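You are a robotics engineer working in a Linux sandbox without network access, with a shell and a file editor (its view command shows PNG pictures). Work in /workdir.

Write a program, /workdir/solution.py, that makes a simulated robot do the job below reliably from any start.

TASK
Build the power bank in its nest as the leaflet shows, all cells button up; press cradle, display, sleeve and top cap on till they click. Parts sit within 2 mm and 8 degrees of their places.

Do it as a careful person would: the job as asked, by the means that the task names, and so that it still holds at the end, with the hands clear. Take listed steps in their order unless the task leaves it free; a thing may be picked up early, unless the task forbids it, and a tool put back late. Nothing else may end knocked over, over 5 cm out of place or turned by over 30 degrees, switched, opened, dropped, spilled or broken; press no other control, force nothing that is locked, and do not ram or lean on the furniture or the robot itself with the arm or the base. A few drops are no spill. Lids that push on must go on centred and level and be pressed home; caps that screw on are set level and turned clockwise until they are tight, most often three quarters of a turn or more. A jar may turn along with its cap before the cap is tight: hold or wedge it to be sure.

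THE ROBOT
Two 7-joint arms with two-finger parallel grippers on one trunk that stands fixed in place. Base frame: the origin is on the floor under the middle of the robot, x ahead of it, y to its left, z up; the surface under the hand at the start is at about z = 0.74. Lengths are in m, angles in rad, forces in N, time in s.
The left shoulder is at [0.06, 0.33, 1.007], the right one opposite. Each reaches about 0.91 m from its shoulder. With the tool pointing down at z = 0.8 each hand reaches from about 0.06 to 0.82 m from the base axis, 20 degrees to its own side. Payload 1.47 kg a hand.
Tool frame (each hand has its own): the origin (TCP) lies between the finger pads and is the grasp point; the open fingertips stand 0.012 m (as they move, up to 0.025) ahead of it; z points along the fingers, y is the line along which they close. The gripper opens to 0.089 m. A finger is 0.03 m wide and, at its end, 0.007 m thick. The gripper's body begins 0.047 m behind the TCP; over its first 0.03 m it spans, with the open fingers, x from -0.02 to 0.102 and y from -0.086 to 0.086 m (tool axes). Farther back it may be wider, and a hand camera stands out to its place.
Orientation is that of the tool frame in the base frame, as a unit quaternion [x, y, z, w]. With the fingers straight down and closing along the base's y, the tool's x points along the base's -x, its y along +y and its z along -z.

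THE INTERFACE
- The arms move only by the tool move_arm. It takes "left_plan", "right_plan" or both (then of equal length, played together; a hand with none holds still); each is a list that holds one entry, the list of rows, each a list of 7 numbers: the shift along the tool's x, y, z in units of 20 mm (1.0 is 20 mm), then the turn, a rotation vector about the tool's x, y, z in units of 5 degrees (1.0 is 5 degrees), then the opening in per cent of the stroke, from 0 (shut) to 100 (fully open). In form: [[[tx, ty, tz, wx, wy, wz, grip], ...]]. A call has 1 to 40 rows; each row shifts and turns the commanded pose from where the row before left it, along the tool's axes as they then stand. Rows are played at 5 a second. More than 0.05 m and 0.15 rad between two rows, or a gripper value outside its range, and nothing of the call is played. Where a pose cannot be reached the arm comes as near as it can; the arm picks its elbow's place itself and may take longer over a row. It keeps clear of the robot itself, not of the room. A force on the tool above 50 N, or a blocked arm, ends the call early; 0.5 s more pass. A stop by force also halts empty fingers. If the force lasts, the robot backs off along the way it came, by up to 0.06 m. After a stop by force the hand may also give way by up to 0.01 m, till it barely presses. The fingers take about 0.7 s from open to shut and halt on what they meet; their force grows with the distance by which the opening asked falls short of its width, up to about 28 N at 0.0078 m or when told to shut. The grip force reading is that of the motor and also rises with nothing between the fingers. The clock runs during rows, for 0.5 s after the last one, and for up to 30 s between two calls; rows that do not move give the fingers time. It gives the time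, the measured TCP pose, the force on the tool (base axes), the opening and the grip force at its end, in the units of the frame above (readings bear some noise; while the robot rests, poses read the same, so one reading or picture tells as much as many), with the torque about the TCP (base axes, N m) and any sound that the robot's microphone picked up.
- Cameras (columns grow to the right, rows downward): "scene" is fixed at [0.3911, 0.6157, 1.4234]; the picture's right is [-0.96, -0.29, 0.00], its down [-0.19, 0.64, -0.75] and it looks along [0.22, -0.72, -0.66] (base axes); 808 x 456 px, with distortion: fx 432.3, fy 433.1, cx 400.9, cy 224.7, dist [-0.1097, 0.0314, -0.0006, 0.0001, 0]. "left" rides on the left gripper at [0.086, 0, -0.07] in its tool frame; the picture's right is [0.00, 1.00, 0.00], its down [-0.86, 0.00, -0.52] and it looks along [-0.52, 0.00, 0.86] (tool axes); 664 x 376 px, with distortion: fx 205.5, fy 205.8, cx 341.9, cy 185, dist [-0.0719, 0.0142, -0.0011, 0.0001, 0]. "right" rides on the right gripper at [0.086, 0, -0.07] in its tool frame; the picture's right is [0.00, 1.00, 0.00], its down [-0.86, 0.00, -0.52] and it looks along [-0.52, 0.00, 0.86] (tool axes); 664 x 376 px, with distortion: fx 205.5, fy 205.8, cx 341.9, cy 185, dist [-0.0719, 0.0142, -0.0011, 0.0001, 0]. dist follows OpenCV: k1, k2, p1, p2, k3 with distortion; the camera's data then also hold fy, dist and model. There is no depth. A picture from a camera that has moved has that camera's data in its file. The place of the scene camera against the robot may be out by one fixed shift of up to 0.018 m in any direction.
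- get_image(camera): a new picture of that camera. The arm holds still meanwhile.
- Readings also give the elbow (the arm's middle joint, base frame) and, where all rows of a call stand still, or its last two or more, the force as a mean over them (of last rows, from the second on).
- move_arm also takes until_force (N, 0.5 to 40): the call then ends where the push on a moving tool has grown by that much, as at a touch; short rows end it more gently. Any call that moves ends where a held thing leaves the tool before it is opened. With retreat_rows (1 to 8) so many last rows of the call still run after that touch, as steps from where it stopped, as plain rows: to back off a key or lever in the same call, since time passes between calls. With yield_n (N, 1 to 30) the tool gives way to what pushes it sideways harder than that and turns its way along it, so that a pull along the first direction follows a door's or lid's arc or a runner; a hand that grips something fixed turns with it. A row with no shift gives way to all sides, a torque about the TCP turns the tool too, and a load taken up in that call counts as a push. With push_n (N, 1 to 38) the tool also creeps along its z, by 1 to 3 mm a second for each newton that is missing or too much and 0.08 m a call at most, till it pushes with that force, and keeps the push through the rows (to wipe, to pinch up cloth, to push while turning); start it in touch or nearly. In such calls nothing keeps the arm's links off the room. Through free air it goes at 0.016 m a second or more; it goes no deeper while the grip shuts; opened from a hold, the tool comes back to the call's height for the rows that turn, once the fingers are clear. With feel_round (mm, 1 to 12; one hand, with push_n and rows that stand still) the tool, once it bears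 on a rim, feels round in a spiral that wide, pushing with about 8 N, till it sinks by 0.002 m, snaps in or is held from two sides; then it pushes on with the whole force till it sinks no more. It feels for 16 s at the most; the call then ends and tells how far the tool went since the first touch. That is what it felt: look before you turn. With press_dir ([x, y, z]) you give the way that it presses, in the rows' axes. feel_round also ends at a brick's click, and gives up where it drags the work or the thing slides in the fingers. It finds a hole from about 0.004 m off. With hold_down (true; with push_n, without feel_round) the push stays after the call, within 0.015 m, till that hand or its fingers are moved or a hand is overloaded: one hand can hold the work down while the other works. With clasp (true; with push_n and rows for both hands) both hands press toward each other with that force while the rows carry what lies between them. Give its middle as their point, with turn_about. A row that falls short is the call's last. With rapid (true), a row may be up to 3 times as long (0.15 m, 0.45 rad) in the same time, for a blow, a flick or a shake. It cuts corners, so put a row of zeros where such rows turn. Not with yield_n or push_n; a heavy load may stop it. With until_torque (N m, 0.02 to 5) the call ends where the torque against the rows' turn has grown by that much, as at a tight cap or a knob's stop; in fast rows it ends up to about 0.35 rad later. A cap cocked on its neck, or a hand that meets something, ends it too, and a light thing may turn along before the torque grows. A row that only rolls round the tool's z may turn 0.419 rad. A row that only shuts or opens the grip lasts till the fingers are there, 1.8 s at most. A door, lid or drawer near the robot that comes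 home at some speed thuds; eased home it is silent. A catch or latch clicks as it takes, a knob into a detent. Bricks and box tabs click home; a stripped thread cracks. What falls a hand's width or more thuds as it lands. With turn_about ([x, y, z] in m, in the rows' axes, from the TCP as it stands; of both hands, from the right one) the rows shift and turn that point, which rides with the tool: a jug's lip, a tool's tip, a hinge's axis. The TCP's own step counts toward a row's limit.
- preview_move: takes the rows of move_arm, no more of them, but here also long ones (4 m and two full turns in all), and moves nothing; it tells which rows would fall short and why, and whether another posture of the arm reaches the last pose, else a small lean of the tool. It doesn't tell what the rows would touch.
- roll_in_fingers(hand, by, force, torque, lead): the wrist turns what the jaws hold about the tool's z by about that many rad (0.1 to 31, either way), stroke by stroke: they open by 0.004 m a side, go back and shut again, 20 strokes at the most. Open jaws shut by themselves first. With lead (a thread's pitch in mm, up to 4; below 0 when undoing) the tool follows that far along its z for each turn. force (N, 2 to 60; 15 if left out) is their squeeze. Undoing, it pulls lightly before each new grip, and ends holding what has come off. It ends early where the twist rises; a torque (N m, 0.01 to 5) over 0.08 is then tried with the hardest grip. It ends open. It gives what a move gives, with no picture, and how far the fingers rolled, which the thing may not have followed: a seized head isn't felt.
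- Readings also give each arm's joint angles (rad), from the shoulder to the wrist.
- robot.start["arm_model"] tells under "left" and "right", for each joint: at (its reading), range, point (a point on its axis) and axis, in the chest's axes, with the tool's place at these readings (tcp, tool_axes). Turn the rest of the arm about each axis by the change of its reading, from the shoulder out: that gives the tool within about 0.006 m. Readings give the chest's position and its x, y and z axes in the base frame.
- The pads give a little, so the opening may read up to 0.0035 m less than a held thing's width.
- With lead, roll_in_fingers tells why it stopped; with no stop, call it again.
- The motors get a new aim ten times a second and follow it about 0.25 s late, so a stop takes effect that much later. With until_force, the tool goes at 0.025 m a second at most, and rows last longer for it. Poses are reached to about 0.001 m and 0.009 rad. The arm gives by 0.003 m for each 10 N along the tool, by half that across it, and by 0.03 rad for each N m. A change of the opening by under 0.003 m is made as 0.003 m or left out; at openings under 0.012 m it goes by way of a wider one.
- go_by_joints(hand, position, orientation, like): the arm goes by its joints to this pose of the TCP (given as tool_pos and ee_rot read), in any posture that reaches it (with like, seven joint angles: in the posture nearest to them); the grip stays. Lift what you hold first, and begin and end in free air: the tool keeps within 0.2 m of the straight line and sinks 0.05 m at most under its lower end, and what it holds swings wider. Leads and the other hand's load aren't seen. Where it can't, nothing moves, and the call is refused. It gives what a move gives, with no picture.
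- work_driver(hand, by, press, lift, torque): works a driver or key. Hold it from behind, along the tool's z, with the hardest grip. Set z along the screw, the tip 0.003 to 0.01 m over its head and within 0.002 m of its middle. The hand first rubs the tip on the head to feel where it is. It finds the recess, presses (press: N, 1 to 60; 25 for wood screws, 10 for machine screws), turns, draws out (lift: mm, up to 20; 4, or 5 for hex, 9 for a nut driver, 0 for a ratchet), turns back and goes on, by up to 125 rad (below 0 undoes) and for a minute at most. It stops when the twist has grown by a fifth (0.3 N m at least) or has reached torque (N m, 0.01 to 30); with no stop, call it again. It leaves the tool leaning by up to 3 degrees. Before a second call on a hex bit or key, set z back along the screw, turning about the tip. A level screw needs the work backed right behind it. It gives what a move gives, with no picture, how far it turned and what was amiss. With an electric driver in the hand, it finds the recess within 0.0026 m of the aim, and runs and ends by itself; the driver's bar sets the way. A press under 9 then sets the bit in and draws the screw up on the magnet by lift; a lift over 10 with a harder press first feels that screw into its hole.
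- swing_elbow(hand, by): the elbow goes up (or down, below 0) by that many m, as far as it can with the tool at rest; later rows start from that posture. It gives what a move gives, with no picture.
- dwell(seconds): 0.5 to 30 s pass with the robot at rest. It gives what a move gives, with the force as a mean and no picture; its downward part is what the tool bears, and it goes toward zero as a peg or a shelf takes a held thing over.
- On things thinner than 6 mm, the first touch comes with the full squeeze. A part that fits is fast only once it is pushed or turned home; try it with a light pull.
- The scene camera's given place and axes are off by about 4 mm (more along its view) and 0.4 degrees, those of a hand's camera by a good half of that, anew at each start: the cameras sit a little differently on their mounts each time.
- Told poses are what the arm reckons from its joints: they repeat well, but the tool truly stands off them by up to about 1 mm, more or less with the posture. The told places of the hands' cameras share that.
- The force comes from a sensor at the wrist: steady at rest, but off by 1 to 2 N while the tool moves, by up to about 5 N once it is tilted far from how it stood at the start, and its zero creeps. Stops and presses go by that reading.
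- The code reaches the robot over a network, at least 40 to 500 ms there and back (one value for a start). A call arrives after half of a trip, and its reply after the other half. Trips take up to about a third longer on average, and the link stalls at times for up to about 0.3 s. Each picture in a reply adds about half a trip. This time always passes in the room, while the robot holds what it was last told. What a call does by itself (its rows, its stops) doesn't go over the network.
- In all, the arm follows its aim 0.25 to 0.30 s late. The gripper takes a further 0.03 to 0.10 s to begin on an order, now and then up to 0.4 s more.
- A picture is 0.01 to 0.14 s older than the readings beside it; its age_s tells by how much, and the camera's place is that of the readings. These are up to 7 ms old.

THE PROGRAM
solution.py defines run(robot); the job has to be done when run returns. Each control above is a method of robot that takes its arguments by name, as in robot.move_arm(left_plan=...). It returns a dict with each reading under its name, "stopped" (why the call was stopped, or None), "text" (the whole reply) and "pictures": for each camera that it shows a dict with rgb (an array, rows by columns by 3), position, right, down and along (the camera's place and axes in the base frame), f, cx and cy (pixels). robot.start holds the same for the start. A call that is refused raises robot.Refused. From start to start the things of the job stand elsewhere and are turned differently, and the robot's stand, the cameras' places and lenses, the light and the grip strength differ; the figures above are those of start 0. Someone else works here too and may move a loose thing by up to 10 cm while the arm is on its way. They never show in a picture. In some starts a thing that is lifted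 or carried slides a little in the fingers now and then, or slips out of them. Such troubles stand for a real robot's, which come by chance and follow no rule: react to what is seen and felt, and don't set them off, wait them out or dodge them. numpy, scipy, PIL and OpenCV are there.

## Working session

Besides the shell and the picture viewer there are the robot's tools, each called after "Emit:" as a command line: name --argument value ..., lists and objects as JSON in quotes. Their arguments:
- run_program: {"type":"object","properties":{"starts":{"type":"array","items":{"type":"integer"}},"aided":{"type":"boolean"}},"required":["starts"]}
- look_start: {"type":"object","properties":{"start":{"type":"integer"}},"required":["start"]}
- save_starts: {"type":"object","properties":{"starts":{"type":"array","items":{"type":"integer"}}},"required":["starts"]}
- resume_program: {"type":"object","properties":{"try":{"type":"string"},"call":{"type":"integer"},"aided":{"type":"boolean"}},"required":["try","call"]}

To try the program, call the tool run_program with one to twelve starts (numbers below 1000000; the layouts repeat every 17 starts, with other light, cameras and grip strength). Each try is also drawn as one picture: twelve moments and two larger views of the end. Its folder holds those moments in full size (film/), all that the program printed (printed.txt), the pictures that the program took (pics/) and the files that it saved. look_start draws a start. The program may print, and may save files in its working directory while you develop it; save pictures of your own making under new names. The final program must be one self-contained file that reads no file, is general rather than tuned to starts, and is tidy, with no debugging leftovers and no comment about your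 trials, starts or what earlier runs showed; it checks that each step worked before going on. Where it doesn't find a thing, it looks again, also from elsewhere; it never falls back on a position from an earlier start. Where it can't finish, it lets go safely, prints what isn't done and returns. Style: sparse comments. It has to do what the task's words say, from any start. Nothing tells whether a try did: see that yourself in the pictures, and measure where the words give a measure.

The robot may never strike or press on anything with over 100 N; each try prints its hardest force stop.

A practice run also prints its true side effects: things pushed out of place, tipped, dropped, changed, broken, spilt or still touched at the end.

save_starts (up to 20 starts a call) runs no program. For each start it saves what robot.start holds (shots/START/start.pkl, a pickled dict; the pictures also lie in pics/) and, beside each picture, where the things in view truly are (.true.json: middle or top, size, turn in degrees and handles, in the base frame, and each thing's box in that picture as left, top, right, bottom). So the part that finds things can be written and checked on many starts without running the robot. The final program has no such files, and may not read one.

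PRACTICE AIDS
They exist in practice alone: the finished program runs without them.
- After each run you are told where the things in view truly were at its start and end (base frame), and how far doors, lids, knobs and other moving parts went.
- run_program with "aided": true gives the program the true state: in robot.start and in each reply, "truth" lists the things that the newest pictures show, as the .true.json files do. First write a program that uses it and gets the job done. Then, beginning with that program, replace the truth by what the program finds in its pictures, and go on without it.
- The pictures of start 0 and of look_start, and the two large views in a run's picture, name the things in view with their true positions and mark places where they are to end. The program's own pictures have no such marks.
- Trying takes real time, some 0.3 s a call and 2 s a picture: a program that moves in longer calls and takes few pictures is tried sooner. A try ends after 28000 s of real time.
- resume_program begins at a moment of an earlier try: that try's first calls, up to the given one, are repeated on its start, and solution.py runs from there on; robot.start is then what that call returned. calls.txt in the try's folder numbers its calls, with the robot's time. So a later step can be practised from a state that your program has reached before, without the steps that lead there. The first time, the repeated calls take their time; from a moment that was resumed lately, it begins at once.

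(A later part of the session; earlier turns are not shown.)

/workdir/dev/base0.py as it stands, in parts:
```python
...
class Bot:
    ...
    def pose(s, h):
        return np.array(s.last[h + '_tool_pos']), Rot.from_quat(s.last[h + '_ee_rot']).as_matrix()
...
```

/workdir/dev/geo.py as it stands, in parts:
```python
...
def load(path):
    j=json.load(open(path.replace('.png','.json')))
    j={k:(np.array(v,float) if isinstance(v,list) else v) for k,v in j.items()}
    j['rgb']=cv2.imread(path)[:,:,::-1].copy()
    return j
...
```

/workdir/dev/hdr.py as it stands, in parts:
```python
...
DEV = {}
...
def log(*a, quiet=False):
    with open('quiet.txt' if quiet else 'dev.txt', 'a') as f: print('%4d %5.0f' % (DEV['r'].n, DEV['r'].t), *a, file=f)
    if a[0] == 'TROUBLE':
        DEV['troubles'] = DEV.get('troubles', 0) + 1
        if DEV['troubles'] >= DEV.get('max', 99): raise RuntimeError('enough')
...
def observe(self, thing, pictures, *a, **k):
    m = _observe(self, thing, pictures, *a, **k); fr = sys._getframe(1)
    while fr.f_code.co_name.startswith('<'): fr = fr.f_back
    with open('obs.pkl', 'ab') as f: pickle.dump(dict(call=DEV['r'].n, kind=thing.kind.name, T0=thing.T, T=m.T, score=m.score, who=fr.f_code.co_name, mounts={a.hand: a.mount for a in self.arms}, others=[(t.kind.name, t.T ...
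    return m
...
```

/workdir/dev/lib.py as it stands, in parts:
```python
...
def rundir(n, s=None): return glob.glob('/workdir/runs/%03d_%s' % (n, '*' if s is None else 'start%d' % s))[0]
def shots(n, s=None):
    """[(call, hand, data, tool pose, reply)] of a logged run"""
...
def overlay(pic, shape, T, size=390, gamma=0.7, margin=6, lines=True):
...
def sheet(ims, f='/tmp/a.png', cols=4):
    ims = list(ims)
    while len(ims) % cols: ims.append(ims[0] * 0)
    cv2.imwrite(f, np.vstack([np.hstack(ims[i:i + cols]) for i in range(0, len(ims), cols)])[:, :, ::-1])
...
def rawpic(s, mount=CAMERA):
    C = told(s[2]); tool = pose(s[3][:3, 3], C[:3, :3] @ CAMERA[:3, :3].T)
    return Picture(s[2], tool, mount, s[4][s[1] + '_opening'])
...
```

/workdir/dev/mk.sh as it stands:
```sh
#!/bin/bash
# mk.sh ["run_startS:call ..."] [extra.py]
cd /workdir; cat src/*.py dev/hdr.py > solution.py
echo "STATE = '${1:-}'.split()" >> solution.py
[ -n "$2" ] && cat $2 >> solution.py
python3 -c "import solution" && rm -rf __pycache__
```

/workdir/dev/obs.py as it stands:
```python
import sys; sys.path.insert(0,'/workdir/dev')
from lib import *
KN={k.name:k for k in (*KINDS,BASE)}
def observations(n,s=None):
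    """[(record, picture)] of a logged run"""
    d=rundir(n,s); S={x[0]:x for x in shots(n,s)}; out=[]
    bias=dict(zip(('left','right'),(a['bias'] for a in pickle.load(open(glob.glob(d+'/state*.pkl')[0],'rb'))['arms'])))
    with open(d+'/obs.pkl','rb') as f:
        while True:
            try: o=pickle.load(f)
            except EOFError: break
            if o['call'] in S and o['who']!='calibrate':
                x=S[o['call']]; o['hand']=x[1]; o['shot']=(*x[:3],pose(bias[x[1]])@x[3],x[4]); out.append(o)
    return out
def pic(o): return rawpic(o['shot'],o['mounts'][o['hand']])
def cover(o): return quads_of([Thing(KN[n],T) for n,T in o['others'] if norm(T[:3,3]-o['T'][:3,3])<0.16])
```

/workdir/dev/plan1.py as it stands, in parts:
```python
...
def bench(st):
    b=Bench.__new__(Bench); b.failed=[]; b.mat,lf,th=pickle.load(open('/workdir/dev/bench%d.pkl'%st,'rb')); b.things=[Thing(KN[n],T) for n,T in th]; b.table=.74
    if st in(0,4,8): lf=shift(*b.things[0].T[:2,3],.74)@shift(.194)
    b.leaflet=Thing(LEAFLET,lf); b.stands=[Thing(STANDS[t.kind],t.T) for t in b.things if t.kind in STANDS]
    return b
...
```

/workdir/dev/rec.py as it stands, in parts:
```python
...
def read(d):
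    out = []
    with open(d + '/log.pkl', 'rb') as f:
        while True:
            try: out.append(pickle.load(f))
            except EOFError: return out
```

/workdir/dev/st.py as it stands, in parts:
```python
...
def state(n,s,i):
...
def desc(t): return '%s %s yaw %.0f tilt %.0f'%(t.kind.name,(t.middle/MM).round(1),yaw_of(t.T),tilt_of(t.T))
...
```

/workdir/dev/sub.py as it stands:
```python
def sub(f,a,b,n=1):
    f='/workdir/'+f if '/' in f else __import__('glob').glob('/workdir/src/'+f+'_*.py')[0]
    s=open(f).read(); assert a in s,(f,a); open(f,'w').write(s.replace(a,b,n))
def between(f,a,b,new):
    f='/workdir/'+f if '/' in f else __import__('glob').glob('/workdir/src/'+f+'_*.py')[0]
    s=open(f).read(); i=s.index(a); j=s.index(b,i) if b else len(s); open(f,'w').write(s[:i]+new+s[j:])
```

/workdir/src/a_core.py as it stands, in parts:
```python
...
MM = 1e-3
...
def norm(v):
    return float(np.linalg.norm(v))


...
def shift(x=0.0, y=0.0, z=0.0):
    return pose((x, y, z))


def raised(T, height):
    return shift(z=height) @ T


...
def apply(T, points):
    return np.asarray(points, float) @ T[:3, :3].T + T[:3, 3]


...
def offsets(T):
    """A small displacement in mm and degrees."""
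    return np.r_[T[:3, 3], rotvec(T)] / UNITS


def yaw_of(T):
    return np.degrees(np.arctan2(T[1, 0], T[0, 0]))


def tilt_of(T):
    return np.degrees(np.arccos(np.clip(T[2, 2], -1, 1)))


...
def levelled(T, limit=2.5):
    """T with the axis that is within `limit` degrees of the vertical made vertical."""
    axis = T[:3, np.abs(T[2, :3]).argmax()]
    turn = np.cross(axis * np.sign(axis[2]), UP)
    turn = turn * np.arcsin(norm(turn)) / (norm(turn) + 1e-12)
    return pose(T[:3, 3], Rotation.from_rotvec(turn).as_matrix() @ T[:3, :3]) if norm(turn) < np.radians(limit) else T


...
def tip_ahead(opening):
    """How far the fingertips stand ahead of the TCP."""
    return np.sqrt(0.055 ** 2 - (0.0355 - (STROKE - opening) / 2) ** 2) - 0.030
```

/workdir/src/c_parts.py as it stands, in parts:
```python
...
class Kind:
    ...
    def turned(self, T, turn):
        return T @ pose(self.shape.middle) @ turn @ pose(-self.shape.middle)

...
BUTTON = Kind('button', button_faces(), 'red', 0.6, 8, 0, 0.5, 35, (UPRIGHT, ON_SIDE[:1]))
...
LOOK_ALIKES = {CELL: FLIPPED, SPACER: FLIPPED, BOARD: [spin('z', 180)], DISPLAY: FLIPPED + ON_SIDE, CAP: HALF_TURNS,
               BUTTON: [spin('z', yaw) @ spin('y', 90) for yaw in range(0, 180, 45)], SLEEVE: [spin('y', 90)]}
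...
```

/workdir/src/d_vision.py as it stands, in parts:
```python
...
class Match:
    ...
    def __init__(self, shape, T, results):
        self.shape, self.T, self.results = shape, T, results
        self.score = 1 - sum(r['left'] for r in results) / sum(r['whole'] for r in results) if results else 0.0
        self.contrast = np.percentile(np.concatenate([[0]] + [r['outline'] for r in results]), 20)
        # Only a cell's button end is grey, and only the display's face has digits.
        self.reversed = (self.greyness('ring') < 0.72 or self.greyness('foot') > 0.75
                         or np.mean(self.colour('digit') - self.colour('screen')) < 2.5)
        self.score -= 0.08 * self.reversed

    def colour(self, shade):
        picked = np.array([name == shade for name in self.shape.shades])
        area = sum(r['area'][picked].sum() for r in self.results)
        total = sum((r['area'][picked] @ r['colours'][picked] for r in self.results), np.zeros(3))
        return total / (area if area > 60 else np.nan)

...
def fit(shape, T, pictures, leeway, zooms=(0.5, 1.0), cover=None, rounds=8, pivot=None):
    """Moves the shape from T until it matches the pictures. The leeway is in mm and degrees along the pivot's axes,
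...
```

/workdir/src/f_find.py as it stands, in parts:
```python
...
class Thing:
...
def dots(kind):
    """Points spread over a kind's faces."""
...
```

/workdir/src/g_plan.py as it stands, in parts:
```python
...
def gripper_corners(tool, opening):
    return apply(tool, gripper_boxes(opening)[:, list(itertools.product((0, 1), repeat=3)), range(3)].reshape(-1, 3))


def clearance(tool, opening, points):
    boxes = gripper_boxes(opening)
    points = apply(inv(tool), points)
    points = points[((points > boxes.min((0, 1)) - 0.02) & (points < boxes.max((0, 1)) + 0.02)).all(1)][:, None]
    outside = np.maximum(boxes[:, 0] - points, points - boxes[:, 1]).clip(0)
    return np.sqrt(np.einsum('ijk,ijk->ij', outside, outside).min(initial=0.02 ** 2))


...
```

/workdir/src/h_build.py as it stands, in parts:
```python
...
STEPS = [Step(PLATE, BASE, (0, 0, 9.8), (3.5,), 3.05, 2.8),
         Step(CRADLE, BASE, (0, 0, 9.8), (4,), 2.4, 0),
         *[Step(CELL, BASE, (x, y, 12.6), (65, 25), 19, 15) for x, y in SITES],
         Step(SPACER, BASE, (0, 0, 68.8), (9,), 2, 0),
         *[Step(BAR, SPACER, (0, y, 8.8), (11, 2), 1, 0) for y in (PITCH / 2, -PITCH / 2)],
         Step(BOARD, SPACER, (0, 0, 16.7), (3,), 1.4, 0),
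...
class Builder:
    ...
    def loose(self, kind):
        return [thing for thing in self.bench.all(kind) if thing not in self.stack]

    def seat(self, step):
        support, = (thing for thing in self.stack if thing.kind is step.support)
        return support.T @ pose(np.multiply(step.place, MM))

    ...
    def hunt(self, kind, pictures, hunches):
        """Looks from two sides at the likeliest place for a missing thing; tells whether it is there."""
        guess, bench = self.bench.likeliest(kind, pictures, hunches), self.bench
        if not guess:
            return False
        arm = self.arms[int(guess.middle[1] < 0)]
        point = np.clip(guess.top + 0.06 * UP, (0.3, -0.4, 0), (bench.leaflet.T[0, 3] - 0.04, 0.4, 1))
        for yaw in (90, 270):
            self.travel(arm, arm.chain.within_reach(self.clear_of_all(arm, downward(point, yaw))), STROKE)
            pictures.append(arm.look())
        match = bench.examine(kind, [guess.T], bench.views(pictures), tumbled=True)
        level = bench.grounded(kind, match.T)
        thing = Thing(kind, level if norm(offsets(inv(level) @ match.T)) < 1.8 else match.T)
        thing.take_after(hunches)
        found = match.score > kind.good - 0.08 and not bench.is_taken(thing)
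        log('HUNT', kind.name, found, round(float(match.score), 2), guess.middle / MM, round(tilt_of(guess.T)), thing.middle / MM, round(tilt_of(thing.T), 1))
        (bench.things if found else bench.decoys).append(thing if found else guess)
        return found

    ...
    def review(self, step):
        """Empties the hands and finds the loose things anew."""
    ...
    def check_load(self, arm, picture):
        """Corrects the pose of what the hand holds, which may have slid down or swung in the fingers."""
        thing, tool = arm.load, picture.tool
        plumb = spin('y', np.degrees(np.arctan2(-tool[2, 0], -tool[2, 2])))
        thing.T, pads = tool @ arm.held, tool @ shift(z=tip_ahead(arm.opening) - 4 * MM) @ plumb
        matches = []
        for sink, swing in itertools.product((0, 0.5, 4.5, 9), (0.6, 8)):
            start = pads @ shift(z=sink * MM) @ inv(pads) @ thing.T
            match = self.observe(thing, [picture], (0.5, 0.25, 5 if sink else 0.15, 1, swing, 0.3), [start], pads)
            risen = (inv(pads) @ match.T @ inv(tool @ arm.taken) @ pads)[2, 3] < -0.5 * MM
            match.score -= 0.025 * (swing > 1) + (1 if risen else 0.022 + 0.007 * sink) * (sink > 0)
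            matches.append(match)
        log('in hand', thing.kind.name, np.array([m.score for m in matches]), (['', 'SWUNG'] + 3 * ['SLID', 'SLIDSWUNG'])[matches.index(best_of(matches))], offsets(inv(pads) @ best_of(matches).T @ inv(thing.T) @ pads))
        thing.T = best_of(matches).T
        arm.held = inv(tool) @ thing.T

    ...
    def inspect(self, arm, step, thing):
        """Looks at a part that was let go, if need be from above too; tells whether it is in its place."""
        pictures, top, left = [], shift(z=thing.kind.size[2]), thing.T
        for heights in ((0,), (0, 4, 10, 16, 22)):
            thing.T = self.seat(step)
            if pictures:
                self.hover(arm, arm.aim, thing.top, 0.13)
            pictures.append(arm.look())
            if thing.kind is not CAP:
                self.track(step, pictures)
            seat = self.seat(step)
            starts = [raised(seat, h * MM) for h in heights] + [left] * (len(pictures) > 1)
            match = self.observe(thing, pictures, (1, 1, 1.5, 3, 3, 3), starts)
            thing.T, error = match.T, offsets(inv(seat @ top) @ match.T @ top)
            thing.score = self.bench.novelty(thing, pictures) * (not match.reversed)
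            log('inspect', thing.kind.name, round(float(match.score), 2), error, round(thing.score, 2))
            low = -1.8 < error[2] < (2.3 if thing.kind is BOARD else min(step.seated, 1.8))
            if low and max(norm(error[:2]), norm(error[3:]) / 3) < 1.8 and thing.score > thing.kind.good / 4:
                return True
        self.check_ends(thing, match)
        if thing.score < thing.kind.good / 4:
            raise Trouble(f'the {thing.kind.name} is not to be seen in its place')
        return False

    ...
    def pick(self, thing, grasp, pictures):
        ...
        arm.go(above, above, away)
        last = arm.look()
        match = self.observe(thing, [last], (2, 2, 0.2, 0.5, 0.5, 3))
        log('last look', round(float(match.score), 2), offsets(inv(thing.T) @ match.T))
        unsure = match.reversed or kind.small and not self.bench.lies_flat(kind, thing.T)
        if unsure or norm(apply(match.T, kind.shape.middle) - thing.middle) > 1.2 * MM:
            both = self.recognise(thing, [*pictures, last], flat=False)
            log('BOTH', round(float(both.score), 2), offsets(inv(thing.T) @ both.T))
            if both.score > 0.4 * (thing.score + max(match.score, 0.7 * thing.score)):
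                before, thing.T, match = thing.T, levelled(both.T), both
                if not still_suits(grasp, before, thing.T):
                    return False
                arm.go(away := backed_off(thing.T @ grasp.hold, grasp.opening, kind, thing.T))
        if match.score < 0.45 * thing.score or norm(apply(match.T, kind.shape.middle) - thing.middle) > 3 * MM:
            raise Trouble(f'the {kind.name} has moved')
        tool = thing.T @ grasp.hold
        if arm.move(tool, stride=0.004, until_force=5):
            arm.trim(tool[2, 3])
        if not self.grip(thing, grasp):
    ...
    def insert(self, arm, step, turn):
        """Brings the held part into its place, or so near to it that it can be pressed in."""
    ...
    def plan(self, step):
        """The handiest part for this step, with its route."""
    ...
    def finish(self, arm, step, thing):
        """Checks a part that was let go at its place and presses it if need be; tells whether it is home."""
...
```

```bash
cd /workdir; cat > /tmp/g.py <<'E'
import sys; sys.path.insert(0,'/workdir/dev')
from st import *
B=state(42,93,335); step=STEPS[15]
t,g,d=B.plan(step); g=g[0]
print(desc(t), g.cost, g.hold[:3,3]/MM, g.opening, tilt_of(t.T@g.hold), yaw_of(t.T@g.hold))
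t.T=shift(0.67e-3,-.59e-3)@t.T
N=B.nest.T
print('in nest',apply(inv(N),t.middle)/MM, 'nest', N[:3,3]/MM, yaw_of(N))
tool=t.T@g.hold
print((apply(inv(N),gripper_corners(tool,g.opening)[:8*3])/MM).round(1))
for o in B.bench.things:
    if o is not t:
        c=clearance(tool,g.opening,apply(o.T,dots(o.kind)))
        if c<0.01: print(desc(o),c/MM)
L=read(rundir(42,93))
for c,name,kw,r in L:
    if c in (341,343): print(c,r['text'][:900])
E
python3 /tmp/g.py; grep -n "def dots" -A16 src/*.py
```

```text
button [ 645.5 -102.   751.4] yaw 45 tilt 0 4.727609139805047 [-10.392  -6.     30.311] 0.0197 179.99999879258172 75.27038185926685
in nest [67.718 25.965  5.05 ] nest [620.201 -34.89  746.315] -90.02473364639971
[[89.1  2.9 43.3]
 [89.1  2.9  5.3]
 [90.9  9.7 43.3]
 [90.9  9.7  5.3]
 [61.  10.3 43.3]
 [61.  10.3  5.3]
 [62.8 17.1 43.3]
 [62.8 17.1  5.3]
 [95.9 28.8 43.3]
 [95.9 28.8  5.3]
 [97.6 35.5 43.3]
 [97.6 35.5  5.3]
 [67.8 36.1 43.3]
 [67.8 36.1  5.3]
 [69.6 42.9 43.3]
 [69.6 42.9  5.3]
 [90.5  2.6 43.3]
 [90.5  2.6  6.8]
 [92.3  9.3 43.3]
 [92.3  9.3  6.8]
 [59.6 10.7 43.3]
 [59.6 10.7  6.8]
 [61.3 17.5 43.3]
 [61.3 17.5  6.8]]
nest [620.2 -34.9 752.6] yaw -90 tilt 0 2.2287981489219852
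cell [610.6 -65.7 791.6] yaw -90 tilt 0 7.852153011774511
charging board [620.7 -36.  837.7] yaw -90 tilt 0 2.855667404422478
contact bar [610.8 -36.  827.7] yaw -89 tilt 0 6.549048418933216
contact bar [631.  -35.6 827.7] yaw -90 tilt 0 7.629599297894372
spacer [621.1 -35.7 825. ] yaw -89 tilt 0 3.004931270467243
display [620.7 -42.  838.3] yaw -90 tilt 0 8.591472339268199
341 t: 575.4
left_tool_pos: [0.2695, 0.4203, 1.0197]
left_ee_rot: [0.767, -0.641, 0.0, -0.002]
left_contact_force: [0.5, -0.2, 0.4]
left_ft_torque: [0.02, 0.08, -0.03]
left_opening: 0.0281
left_grip_force: 0.1
left_joint angles: [-0.391, -0.906, -0.007, 2.594, -0.009, 1.45, -1.789]
left_elbow: [-0.1229, 0.2551, 1.229]
right_tool_pos: [0.6432, -0.1136, 0.7887]
right_ee_rot: [0.791, 0.611, 0.0, 0.0]
right_contact_force: [-0.2, -0.6, 0.3]
right_ft_torque: [0.09, -0.02, -0.02]
right_opening: 0.0197
right_grip_force: 0.1
right_joint angles: [0.325, 0.719, 0.038, 1.539, -0.033, 0.883, -0.941]
right_elbow: [0.2799, -0.2541, 1.1931]
right joints allow a turn about the tool's z of: [4.538, -2.443]
chest position: [-0.0001, 0.0001, 1.007]
chest axes: [[1.0, 0.0, 0.0], [0.0, 1.0, 0.0], [0.0, 0.0, 1.0]]
343 t: 577.2
left_tool_pos: [0.2695, 0.4203, 1.0197]
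left_ee_rot: [0.767, -0.641, 0.0, -0.002]
left_contact_force: [0.6, -0.3, 0.3]
left_ft_torque: [0.04, 0.08, -0.03]
left_opening: 0.0281
left_grip_force: 0.1
left_joint angles: [-0.391, -0.906, -0.007, 2.594, -0.009, 1.45, -1.789]
left_elbow: [-0.1229, 0.2551, 1.229]
right_tool_pos: [0.6437, -0.1134, 0.7787]
right_ee_rot: [0.791, 0.611, 0.0, -0.001]
right_contact_force: [-0.4, -1.0, 1.1]
right_ft_torque: [0.15, -0.01, 0.02]
right_opening: 0.0197
right_grip_force: 0.0
right_joint angles: [0.323, 0.737, 0.04, 1.539, -0.035, 0.866, -0.941]
right_elbow: [0.2831, -0.253, 1.189]
right joints allow a turn about the tool's z of: [4.538, -2.443]
chest position: [-0.0001, 0.0001, 1.007]
chest axes: [[1.0, 0.0, 0.0], [0.0, 1.0, 0.0], [0.0, 0.0, 1.0]]
stopped in row 3 (right hand): the force on the tool changed by as much as was asked; the commanded po
src/f_find.py:48:def dots(kind):
src/f_find.py-49-    """Points spread over a kind's faces."""
src/f_find.py-50-    points = []
src/f_find.py-51-    for a, b, c, d in kind.shape.quads:
src/f_find.py-52-        u, v = (np.linspace(0, 1, min(int(norm(side) / (1.5 * MM)) + 2, 90)) for side in (b - a, d - a))
src/f_find.py-53-        u, v = u[:, None, None], v[:, None]
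src/f_find.py-54-        points.append(((1 - v) * (a + u * (b - a)) + v * (d + u * (c - d))).reshape(-1, 3))
src/f_find.py-55-    points = np.concatenate(points)
src/f_find.py-56-    points = points[np.argsort(-np.abs(points - kind.shape.middle).sum(1))]
src/f_find.py-57-    return points[np.unique(np.round(points / (3.5 * MM)), axis=0, return_index=True)[1]]
src/f_find.py-58-
src/f_find.py-59-
src/f_find.py:60:def dots_of(things):
src/f_find.py-61-    return np.concatenate([np.zeros((0, 3))] + [apply(thing.T, dots(thing.kind)) for thing in things])
src/f_find.py-62-
src/f_find.py-63-
src/f_find.py-64-def quads_of(things):
src/f_find.py-65-    return np.concatenate([np.zeros((0, 4, 3))] + [apply(thing.T, thing.kind.shape.quads) for thing in things])
src/f_find.py-66-
src/f_find.py-67-
src/f_find.py-68-def merged(things, T):
src/f_find.py-69-    """The things as one shape at T."""
src/f_find.py-70-    return Shape([(corners, thing.kind.name + shade) for thing in things for corners, (_, shade)
src/f_find.py-71-                  in zip(apply(inv(T) @ thing.T, thing.kind.shape.quads) / MM, thing.kind.shape.faces)])
src/f_find.py-72-
src/f_find.py-73-
src/f_find.py-74-def balanced(picture):
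src/f_find.py-75-    light = blur(picture.light, 0.7)
src/f_find.py-76-    green = (light[..., 1] > 2 * light[..., 0]) & (light[..., 1] > 1.3 * light[..., 2])
```

```bash
cd /workdir; cat > /tmp/p.py <<'E'
import sys; sys.path.insert(0,'/workdir/dev')
from sub import *
sub('d',"""        self.score -= 0.08 * self.reversed
""","""        flank = self.colour('button:0')
        self.score -= 0.08 * self.reversed + 0.15 * (flank[0] < 0.85 * flank.max())
""")
sub('d',"# Only a cell's button end is grey, and only the display's face has digits.","# Only a cell's button end is grey, only the display's face has digits, and the button is red all over.")
sub('h',"""        thing = Thing(kind, level if norm(offsets(inv(level) @ match.T)) < 1.8 else match.T)
""","""        askew = offsets(inv(level) @ match.T) / np.repeat([1, 8 if kind.small else 1], 3)
        thing = Thing(kind, level if norm(askew) < 1.8 + 0.4 * kind.small else match.T)
""")
sub('h',"""            match.score -= 0.025 * (swing > 1) + (1 if risen else 0.022 + 0.007 * sink) * (sink > 0)
""","""            out = apply(inv(tool) @ match.T, thing.kind.shape.corners)[:, 2].min() > tip_ahead(arm.opening) - MM
            match.score -= 0.025 * (swing > 1) + (1 if risen or out else 0.022 + 0.007 * sink) * (sink > 0)
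""")
sub('h',"""            starts = [raised(seat, h * MM) for h in heights] + [left] * (len(pictures) > 1)
""","""            starts = [raised(seat, h * MM) for h in heights] + [left] * (len(pictures) > 1)
            starts += [BUTTON.turned(seat, turn) for turn in LOOK_ALIKES[BUTTON] if thing.kind is BUTTON]
""")
sub('h',"""            if both.score > 0.4 * (thing.score + max(match.score, 0.7 * thing.score)):
                before, thing.T, match = thing.T, levelled(both.T), both
""","""            again = self.observe(thing, [last], (0.5,) * 6, [both.T])
            log('AGAIN', round(float(again.score), 2), offsets(inv(both.T) @ again.T))
            if both.score > 0.4 * (thing.score + max(match.score, 0.7 * thing.score)) and again.score > 0.45 * thing.score:
                before, thing.T, match = thing.T, levelled(both.T), both
""")
E
python3 /tmp/p.py; cat > dev/exp10.py <<'E'
def build(self):
    step = STEPS[15]; thing, = self.loose(BUTTON); arm = self.arms[1]; thing.T = self.seat(step); self.parked = {self.arms[0]}
    DEV['r'].n = 405
    self.handled = thing
    try:
        log('finish', self.finish(arm, step, thing), tilt_of(thing.T))
        self.review(step)
    except Trouble as t: log('T', t)
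    _build(self)
_build, Builder.build = Builder.build, build
STEPS[16:] = []
E
dev/mk.sh "042_start93:384" dev/exp10.py; sed -n 95,330p src/f_find.py
```

```text
        depth = np.maximum(rays[..., 2], 1e-3)
        spots = (rays[..., :2] / depth[..., None] * 200 + (450, 250)).astype(np.float32)
        free = cv2.remap(self.near, spots, None, cv2.INTER_NEAREST) * (depth + 3 * MM) < 1
        return spots, (free * (0.25 ** 2 / np.einsum('...i,...i', rays, rays)) ** 3).astype(np.float32)

    def at(self, points):
        """Tones at these points, and how well they are seen."""
        rays = apply(inv(self.picture.frame), points)
        colours, inside = self.picture.sample(rays, self.colours)
        return tones(colours), inside * self.locate(rays)[1]


def nearest(views, thing):
    """The pictures that show a thing best."""
    worth = [view.at(apply(thing.T, thing.kind.shape.corners)[None])[1].mean() for view in views]
    return [views[i].picture for i in np.argsort(worth)[::-1][:3] if worth[i] > 0.05 * max(worth)]


class Traces:
    """Where the views have a kind's colour and differ from the first pictures: from -1 for no to 1 for yes."""

    def __init__(self, bench, kind, views):
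        def without(things, others):
            return [t for t in things if not any(o.kind is t.kind and norm(o.middle - t.middle) < 5 * MM for o in others)]

        self.bench, self.kind, self.maps = bench, kind, {}
        gone, come = quads_of(without(bench.at_first, bench.things)), quads_of(without(bench.things, bench.at_first))
        mat = np.array([flat(*(bench.mat + [[0.005], [-0.005]]).T.flat, bench.table + MAT, '')[0][0]])
        for view, earlier in itertools.product(views, bench.first_pictures):
            step = inv(earlier.frame) @ view.picture.frame
            if norm(offsets(step)) < 8:
                now, inside = view.picture.sample(RAYS, view.colours)
                then, tone = earlier.sample(apply(step, RAYS), balanced(earlier))[0], tones(now)
                ratio = np.log((now.clip(0) + 0.03) / (then.clip(0) + 0.03))
                shadow = blur(ratio.mean(2, keepdims=True).clip(-1, 0), 3)
                change = np.linalg.norm(np.where(view.near[..., None], 2 * (ratio - shadow), ratio) @ VIVID, axis=2)
                bared = 0.4 + 0.6 * (view.draw(mat) > 0) * (view.near == 0)
                unknown = grow(view.draw(gone) > 0, 3) | (earlier is view.picture)
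                change = np.where(view.draw(come), 0.45, np.where(unknown, bared, ramp(change, 0.3, 0.7)))
                colour = tone[kind.tone] + tone['grey'] * (kind.tone in ('pale', 'dark')) + tone['dim'] * (kind is SLEEVE)
                self.maps[view] = (inside * (2 * change * np.minimum(colour, 1) - 1)).astype(np.float32)
        face = np.array([(1, a, b) for a in (-0.75, -0.25, 0.25, 0.75) for b in (-0.75, -0.25, 0.25, 0.75)])
        box = np.concatenate([np.roll(side * face, axis, 1) for axis in range(3) for side in (-1, 1)])
        self.box, self.patches = box * kind.size / 2, np.trunc(box) * kind.size.prod() / kind.size / 32

    def cover(self, middles, turns):
        """How much of the outlines of the kind's box at these poses lies on traces, and how much beside them."""
        points = (middles[:, None] + self.box @ turns.transpose(0, 2, 1)).astype(np.float32)
        yes = no = np.full(len(middles), 1e-9)
        for view in sorted(self.maps, key=lambda view: norm(view.picture.frame[:3, 3] - middles[0]))[:4]:
            spots, weight = view.locate(apply(inv(view.picture.frame), points))
            weight = weight ** 0.25
            area = np.abs(unit(middles[0] - view.picture.frame[:3, 3]) @ turns @ self.patches.T)
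            seen = area * weight * cv2.remap(self.maps[view], spots, None, cv2.INTER_LINEAR)
            yes, no = yes + seen.clip(0).sum(1), no - seen.clip(None, 0).sum(1)
        return yes, no

    def seeds(self):
        size, slices = self.kind.size, []
        heights = self.bench.ground(AREA[::2, ::2]) + size.min() / 2 + np.reshape((0, 0.02, 0.05, 0.085), (4, 1, 1))
        for z in heights:
            trace, total = 0, 0.3
            for view, image in self.maps.items():
                spots, weight = view.locate(apply(inv(view.picture.frame), np.dstack([AREA[::2, ::2], z])))
                seen = cv2.remap(image, spots, None, cv2.INTER_LINEAR)
                trace, total = trace + weight ** 0.25 * seen.clip(0), total + weight ** 0.25 * np.abs(seen)
            share = (trace / total) ** 2
            slices.append(blur(share, np.median(size) / 6 / GRID) - 0.9 * blur(share, size.max() / 3 / GRID))
        for spot in peaks(np.max(slices, 0).clip(0) ** 0.5, 5, 0.3 * size.max() + 0.004):
            yield np.r_[AREA[::2, ::2][spot], heights[(np.argmax(slices, 0)[spot], *spot)]]

    def guesses(self):
        """Breeds poses that cover the traces, one brood for each side that may be up."""
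        random, size = np.random.default_rng(0), self.kind.size
        known = dots_of(self.bench.things + self.bench.stands)
        for seed in self.seeds() if self.maps else ():
            floor, broods = self.bench.ground(seed[:2], margin=-0.03), []
            perch = known[np.linalg.norm(known[:, :2] - seed[:2], axis=1) < size.max() / 2, 2].max(initial=floor + 2 * MM)
            for rest in (UPRIGHT, ON_SIDE, ON_END)[:3 if self.kind.period else 2]:
                turns = Rotation.from_rotvec(np.outer(random.uniform(0, 7, 1200), UP)).as_matrix() @ rest[0][:3, :3]
                middles = seed + random.normal(0, size.max() / 6, (1200, 3)) * (1, 1, 0.5)
                for spread in (1, 1, 1, 0.7, 0.7, 0.5, 0.5, 0.3, 0):
                    depth = np.abs(turns[:, 2]) @ size / 2
                    middles[:, 2] = np.clip(middles[:, 2] - depth, floor - 2 * MM, perch) + depth
                    yes, no = self.cover(middles, turns)
                    worth = yes * (1 - 0.1 * np.arccos(np.abs(turns[:, 2]).max(1) - 1e-9)) - 0.6 * no
                    best = np.repeat(np.argsort(-worth)[:50], 12)
                    noise = random.normal(0, spread, (600, 6)) * (np.arange(600) % 12 > 0)[:, None]
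                    middles = middles[best] + noise[:, :3] * size.max() / 25
                    turns = Rotation.from_rotvec(0.13 * noise[:, 3:]).as_matrix() @ turns[best]
                broods.append((worth.max(), pose(middles[0], turns[0])))
            yield [T @ flip @ pose(-self.kind.shape.middle) for worth, T in broods for flip in UPRIGHT + HALF_TURNS
                   if all(worth >= other - 0.4 * abs(other) for other, _ in broods)]

    def share(self, T):
        yes, no = self.cover(apply(T, [self.kind.shape.middle]), T[None, :3, :3])
        return yes[0] / (yes[0] + no[0])


def slice_through(views, z):
    """Tones and edge directions on a surface of height z, averaged over the views."""
    sums, total = {}, 0.003
    for view in views:
        seen, weight = view.at(np.dstack([AREA, np.broadcast_to(z, AREA.shape[:2])]))
        weight = cv2.erode(weight, np.ones((3, 3)))
        slopes = [cv2.Sobel(seen[name], -1, 1, 0) + 1j * cv2.Sobel(seen[name], -1, 0, 1) for name in ('glow', 'green')]
        edge = sum(s * s for s in slopes) / (sum(np.abs(s) ** 2 for s in slopes) + 0.1)
        for name, value in dict(seen, cos=edge.real, sin=edge.imag).items():
            sums[name] = sums.get(name, 0) + value * weight
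        total = total + weight
    return {name: (value / total).astype(np.float32) for name, value in sums.items()}


def peaks(score, count, spacing):
    score = score.copy()
    for _ in range(count):
        row, column = np.unravel_index(score.argmax(), score.shape)
        if score[row, column] < 0.15:
            return
        yield row, column
        cv2.circle(score, (int(column), int(row)), int(spacing / GRID), 0, -1)


def outline_scores(layers, kind, size):
    """For each spot, how well an oblong of that size and the kind's tone suits, and at which turn."""
    n = int(norm(size[:2]) / 2 / GRID) + 5
    spots = (np.arange(-n, n + 1) + 1j * np.arange(-n, n + 1)[:, None]) * GRID
    best, turn = np.zeros(layers['glow'].shape, np.float32), np.zeros(layers['glow'].shape)
    padded = [fft.next_fast_len(side + 2 * n, True) for side in best.shape]
    spectra = {name: fft.rfft2(layers.get(name, layers[kind.tone]), padded) for name in ('tone', 'cos', 'sin')}

    def mean(weights, **factors):
        product = sum(spectra[name] * fft.rfft2((factor * weights / weights.sum()).astype(np.float32), padded)
                      for name, factor in factors.items())
        return fft.irfft2(product, padded)[n:n + best.shape[0], n:n + best.shape[1]]

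    for yaw in np.arange(0, 180, 5 if n > 15 else 15):
        local, facing = spots * np.exp(-1j * np.radians(yaw)), np.exp(2j * np.radians(yaw))
        x, y = np.abs(local.real) - size[0] / 2, np.abs(local.imag) - size[1] / 2
        out = np.maximum(x, y)
        inside, outside = mean(out < -GRID / 2, tone=1), mean((out > GRID) & (out < 4 * GRID), tone=1)
        edges = np.minimum(*(mean(np.exp(-(out / GRID) ** 2) * (s * x > s * y), cos=s * facing.real, sin=s * facing.imag)
                             for s in (-1, 1)))
        score = np.minimum(inside / kind.share, 1) ** 2 * (edges + 0.5 * (inside - outside))
        turn[score > best] = yaw
        best = np.maximum(best, score)
    return best, turn


class Bench:
    """The table with its mat, the leaflet and everything that has been found on it."""

    def __init__(self, pictures):
        self.table, self.things, self.stands, self.decoys, self.failed = 0.74, [], [], [], []
        self.first_pictures, self.at_first = pictures, []
        views = [View(picture, []) for picture in pictures]
        green = slice_through(views, self.table + MAT)['mat'] > 0.5
        outlines, _ = cv2.findContours(cv2.morphologyEx(green.astype(np.uint8), cv2.MORPH_CLOSE, np.ones((5, 5))),
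                                       cv2.RETR_EXTERNAL, cv2.CHAIN_APPROX_NONE)
        rim = AREA[0, 0] + max(outlines, key=cv2.contourArea)[:, 0] * GRID
        middle = (rim.min(0) + rim.max(0)) / 2
        self.mat = np.array([[self.commonest(rim[side * (rim[:, i] - middle[i]) > 0, i]) for i in (0, 1)] for side in (-1, 1)])
        self.leaflet = self.find_leaflet(slice_through(views, self.table))

    @staticmethod
    def commonest(values):
        return values[np.argmax((np.abs(values - values[:, None]) < GRID / 2).sum(1))]

    def find_leaflet(self, layers):
        """The leaflet's foot is the long step from dull to bright behind the mat."""
        glow, green = layers['glow'], layers['mat']
        step = (np.roll(glow, -1, 1) - np.roll(glow, 1, 1)).clip(-0.4, 0.4) * (1 - np.roll(green, 2, 1))
        step[np.abs(AREA[..., 0] - self.mat[1, 0] - 0.03) > 0.05] = 0
        best = (-1, None)
        for yaw in np.arange(-10, 10.1, 0.5):
            line = np.zeros((211, 41), np.float32)
            line[np.arange(211), np.round(20 - (np.arange(211) - 105) * np.tan(np.radians(yaw))).astype(int)] = 1
            score = cv2.filter2D(step, -1, line, borderType=cv2.BORDER_CONSTANT)
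            if score.max() > best[0]:
                best = score.max(), shift(*AREA.reshape(-1, 2)[score.argmax()], self.table) @ spin('z', yaw)
        return Thing(LEAFLET, best[1])

    def ground(self, xy, soft=1e-6, margin=0.0):
        inside = np.minimum(xy - self.mat[0], self.mat[1] - xy).min(-1) + margin
        return self.table + MAT * ramp(inside, -soft, soft)

    def grounded(self, kind, T):
        """T made level and put on the ground, or on a stand."""
        middle = apply(T, kind.shape.middle)
        level = levelled(pose(middle, T[:3, :3]), 60) @ pose(-kind.shape.middle)
        gap = apply(level, kind.shape.corners)[:, 2].min() - self.ground(middle[:2])
        near = not self.stands or any(norm((stand.middle - middle)[:2]) < 0.03 for stand in self.stands)
        return raised(level, STAND * (kind in STANDS and near and gap > STAND / 2) - gap)

    def settled(self, kind, T):
        level = self.grounded(kind, T)
        change = offsets(inv(T) @ level)
        return level if norm(change[:3]) < 3.7 and norm(change[3:]) < 2.5 else T

    def lies_flat(self, kind, T):
        even = np.ptp(self.ground(apply(T, kind.shape.corners)[:, :2], 2 * MM)) == 0
        return even and norm(offsets(inv(T) @ self.grounded(kind, T))) < 0.8

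    def unrest(self, kind, T):
        """How unlikely it is that a thing lies like this: sunk into something, or with nothing to bear it."""
        points, middle = apply(T, dots(kind)), apply(T, kind.shape.middle)
        gaps = points[:, 2] - self.ground(points[:, :2], 3 * MM)
        others = dots_of(self.around(middle))
        touching = cKDTree(others).query(points, distance_upper_bound=4.5 * MM)[0] < 1
        core = (kind.size / 2 - 2.6 * MM) * (1 if kind.period else (0.75, 0.75, 1)) * (kind in (CELL, DISPLAY, BUTTON))
        pierced = (np.abs(apply(inv(T), others) - kind.shape.middle) < core).all(1).any()
        feet = (points - middle)[(gaps < 3 * MM) | touching, :2]
        overhang = -(feet @ np.transpose(circle(0, 0, 1))).max(0, initial=-1).min()
        return ramp(-gaps.min(), 2 * MM, 6 * MM) + ramp(overhang, 0, 6 * MM) + 2 * pierced

    def novelty(self, thing, pictures):
        """The share of the edges round a thing that it explains and the other things do not."""
        others = [other for other in self.around(thing.middle) if other is not thing]
        shapes, left = (merged(others + [thing], thing.T), merged(others, thing.T)), np.ones(2)
        for picture in pictures:
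            window = Window(picture, thing.kind.shape, thing.T)
            window.valid &= grow(window.draw(quads_of([thing]), 1)[1] > window.draw(quads_of(others), 1)[1], 4)
            both, bare = (window.compare(shape, thing.T) or dict(left=0, whole=0) for shape in shapes)
            left += both['left'], bare['left'] + both['whole'] - bare['whole']
        return 1 - left[0] / left[1]

    def ceiling(self, carried):
        """The height above which the way is free."""
        tops = [thing.top[2] for thing in self.things if thing is not carried and not thing.lost]
        return max(tops + [self.table + MAT + CELL.size[2]]) + 0.02

    def has_room_for(self, tool):
        """Whether the hand keeps to the table's width."""
        return np.abs(gripper_corners(tool, STROKE / 2)[:, 1] - self.mat[:, 1].mean()).max() < 0.52

    def all(self, kind):
```

Emit:
resume_program --try "042_start93" --call 405 --aided true

```text
start 93: the program ran to its end; ended at 724 s after 29 calls; force stops 0; side effects: none; picture: runs/043_start93/film.png
truly, at the start (base frame, m): contact plate middle [0.545, 0.095, 0.755], turned -90.0 degrees; lithium cell middle [0.786, -0.137, 0.778], turned 116.0 degrees; lithium cell middle [0.789, -0.183, 0.778], turned -142.0 degrees; lithium cell middle [0.644, -0.201, 0.778], turned -144.0 degrees; lithium cell middle [0.7, -0.261, 0.778], turned -90.0 degrees; lithium cell middle [0.632, -0.158, 0.778], turned 171.0 degrees; lithium cell middle [0.709, -0.096, 0.778], turned 75.0 degrees; lithium cell middle [0.775, -0.038, 0.778], turned -56.0 degrees; lithium cell middle [0.663, -0.362, 0.778], turned 7.0 degrees; cell spacer middle [0.738, 0.039, 0.756], turned 45.0 degrees; contact bar middle [0.535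, 0.22, 0.758], turned -90.0 degrees; contact bar middle [0.58, 0.22, 0.758], turned -90.0 degrees; charging board middle [0.65, 0.22, 0.76], turned -90.0 degrees; power button cap middle [0.646, -0.103, 0.751], turned -88.0 degrees; cell cradle middle [0.644, 0.074, 0.76], turned 70.0 degrees; charge display middle [0.759, 0.29, 0.751], turned 44.0 degrees
truly, at the end (base frame, m): lithium cell middle [0.61, -0.046, 0.791], turned 158.0 degrees; lithium cell middle [0.61, -0.066, 0.791], turned -135.0 degrees; lithium cell middle [0.631, -0.005, 0.791], turned -135.0 degrees; lithium cell middle [0.61, -0.005, 0.791], turned 68.0 degrees; lithium cell middle [0.61, -0.025, 0.791], turned -67.0 degrees; cell spacer middle [0.621, -0.035, 0.825], turned 90.0 degrees; charging board middle [0.621, -0.035, 0.837], turned -90.0 degrees; power button cap middle [0.62, -0.065, 0.839], turned 165.0 degrees; cell cradle middle [0.62, -0.035, 0.77], turned 90.0 degrees; charge display middle [0.621, -0.041, 0.838], turned 90.0 degrees; metal sleeve middle [0.505, -0.145, 0.769], turned 57.0 degrees; top cap middle [0.498, -0.009, 0.752], turned -41.0 degrees
the power bank is built
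```

```bash
cd /workdir; cat runs/043_start93/dev.txt | cut -c1-170; ls runs/043_start93 runs/043_start93/pics; cat > /tmp/v.py <<'E'
import sys; sys.path.insert(0,'/workdir/dev')
from obs import *
ims=[]
for o in observations(43,93):
    if o['kind']=='button':
        p=pic(o); ims+=[overlay(p,BUTTON.shape,o['T'],200,lines=l) for l in (False,True)]
sheet(ims[:8],cols=4)
E
python3 /tmp/v.py
```

```text
 406   687 track charging board 0.56 [-0.07  0.16  0.01  0.05] [1.03 0.66 0.25]
 406   687 inspect button 0.53 [-0.02 -0.35 -0.05 -0.05 -0.11 -0.  ] 0.4
 406   687 finish True 0.0
 434   724 END cpu 4
runs/043_start93:
calls.txt
dev.txt
film
film.png
log.pkl
obs.pkl
pics
printed.txt
quiet.txt
solution.py

runs/043_start93/pics:
452_right.json
452_right.png
455_right.json
455_right.png
458_right.json
458_right.png
461_right.json
461_right.png
464_right.json
464_right.png
470_left.json
470_left.png
473_left.json
473_left.png
476_left.json
476_left.png
479_left.json
479_left.pngTraceback (most recent call last):
  File "/tmp/v.py", line 4, in <module>
    for o in observations(43,93):
             ~~~~~~~~~~~~^^^^^^^
  File "/workdir/dev/obs.py", line 7, in observations
    bias=dict(zip(('left','right'),(a['bias'] for a in pickle.load(open(glob.glob(d+'/state*.pkl')[0],'rb'))['arms'])))
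                                                                        ~~~~~~~~~~~~~~~~~~~~~~~~~~^^^
IndexError: list index out of range
```

```bash
cd /workdir; cp runs/042_start93/state384.pkl runs/043_start93/; cat > /tmp/v.py <<'E'
import sys; sys.path.insert(0,'/workdir/dev')
from obs import *
ims=[]
d=rundir(43,93); S=shots(43,93)
with open(d+'/obs.pkl','rb') as f: o=pickle.load(f)
print(o['kind'],o['who'],o['call'],[x[0] for x in S])
bias=pickle.load(open(d+'/state384.pkl','rb'))['arms'][1]['bias']
x=S[0]; p=rawpic((*x[:3],pose(bias)@x[3],x[4]),o['mounts']['right'])
pickle.dump((vars(p),o),open('/workdir/dev/lying_button.pkl','wb'))
ims+=[overlay(p,BUTTON.shape,o['T'],240,lines=l) for l in (False,True)]
for t in LOOK_ALIKES[BUTTON]:
    for lw in ((1,1,1.5,3,3,3),(1.5,1.5,2,15,15,20)):
        m=fit(BUTTON.shape,BUTTON.turned(o['T0'],t),[p],lw,cover=cover(o)); print(round(m.score,2),tilt_of(m.T).round(),m.colour('button'),m.colour('button:0'))
    ims.append(overlay(p,BUTTON.shape,m.T,240))
sheet(ims[:6],cols=3)
E
python3 /tmp/v.py
```

```text
button inspect 406 [406, 409, 412, 415, 418, 423, 426, 429, 432]
0.36 90.0 [nan nan nan] [107.054  54.863  57.104]
0.44 81.0 [79.528 45.133 49.876] [111.2    51.759  52.879]
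0.27 90.0 [nan nan nan] [95.554 44.197 46.735]
0.41 94.0 [nan nan nan] [102.163  46.434  48.35 ]
0.31 90.0 [nan nan nan] [92.229 48.418 51.549]
0.34 86.0 [nan nan nan] [92.884 48.512 51.687]
0.37 90.0 [nan nan nan] [93.361 42.336 43.463]
0.47 85.0 [nan nan nan] [101.72   44.415  45.105]
```

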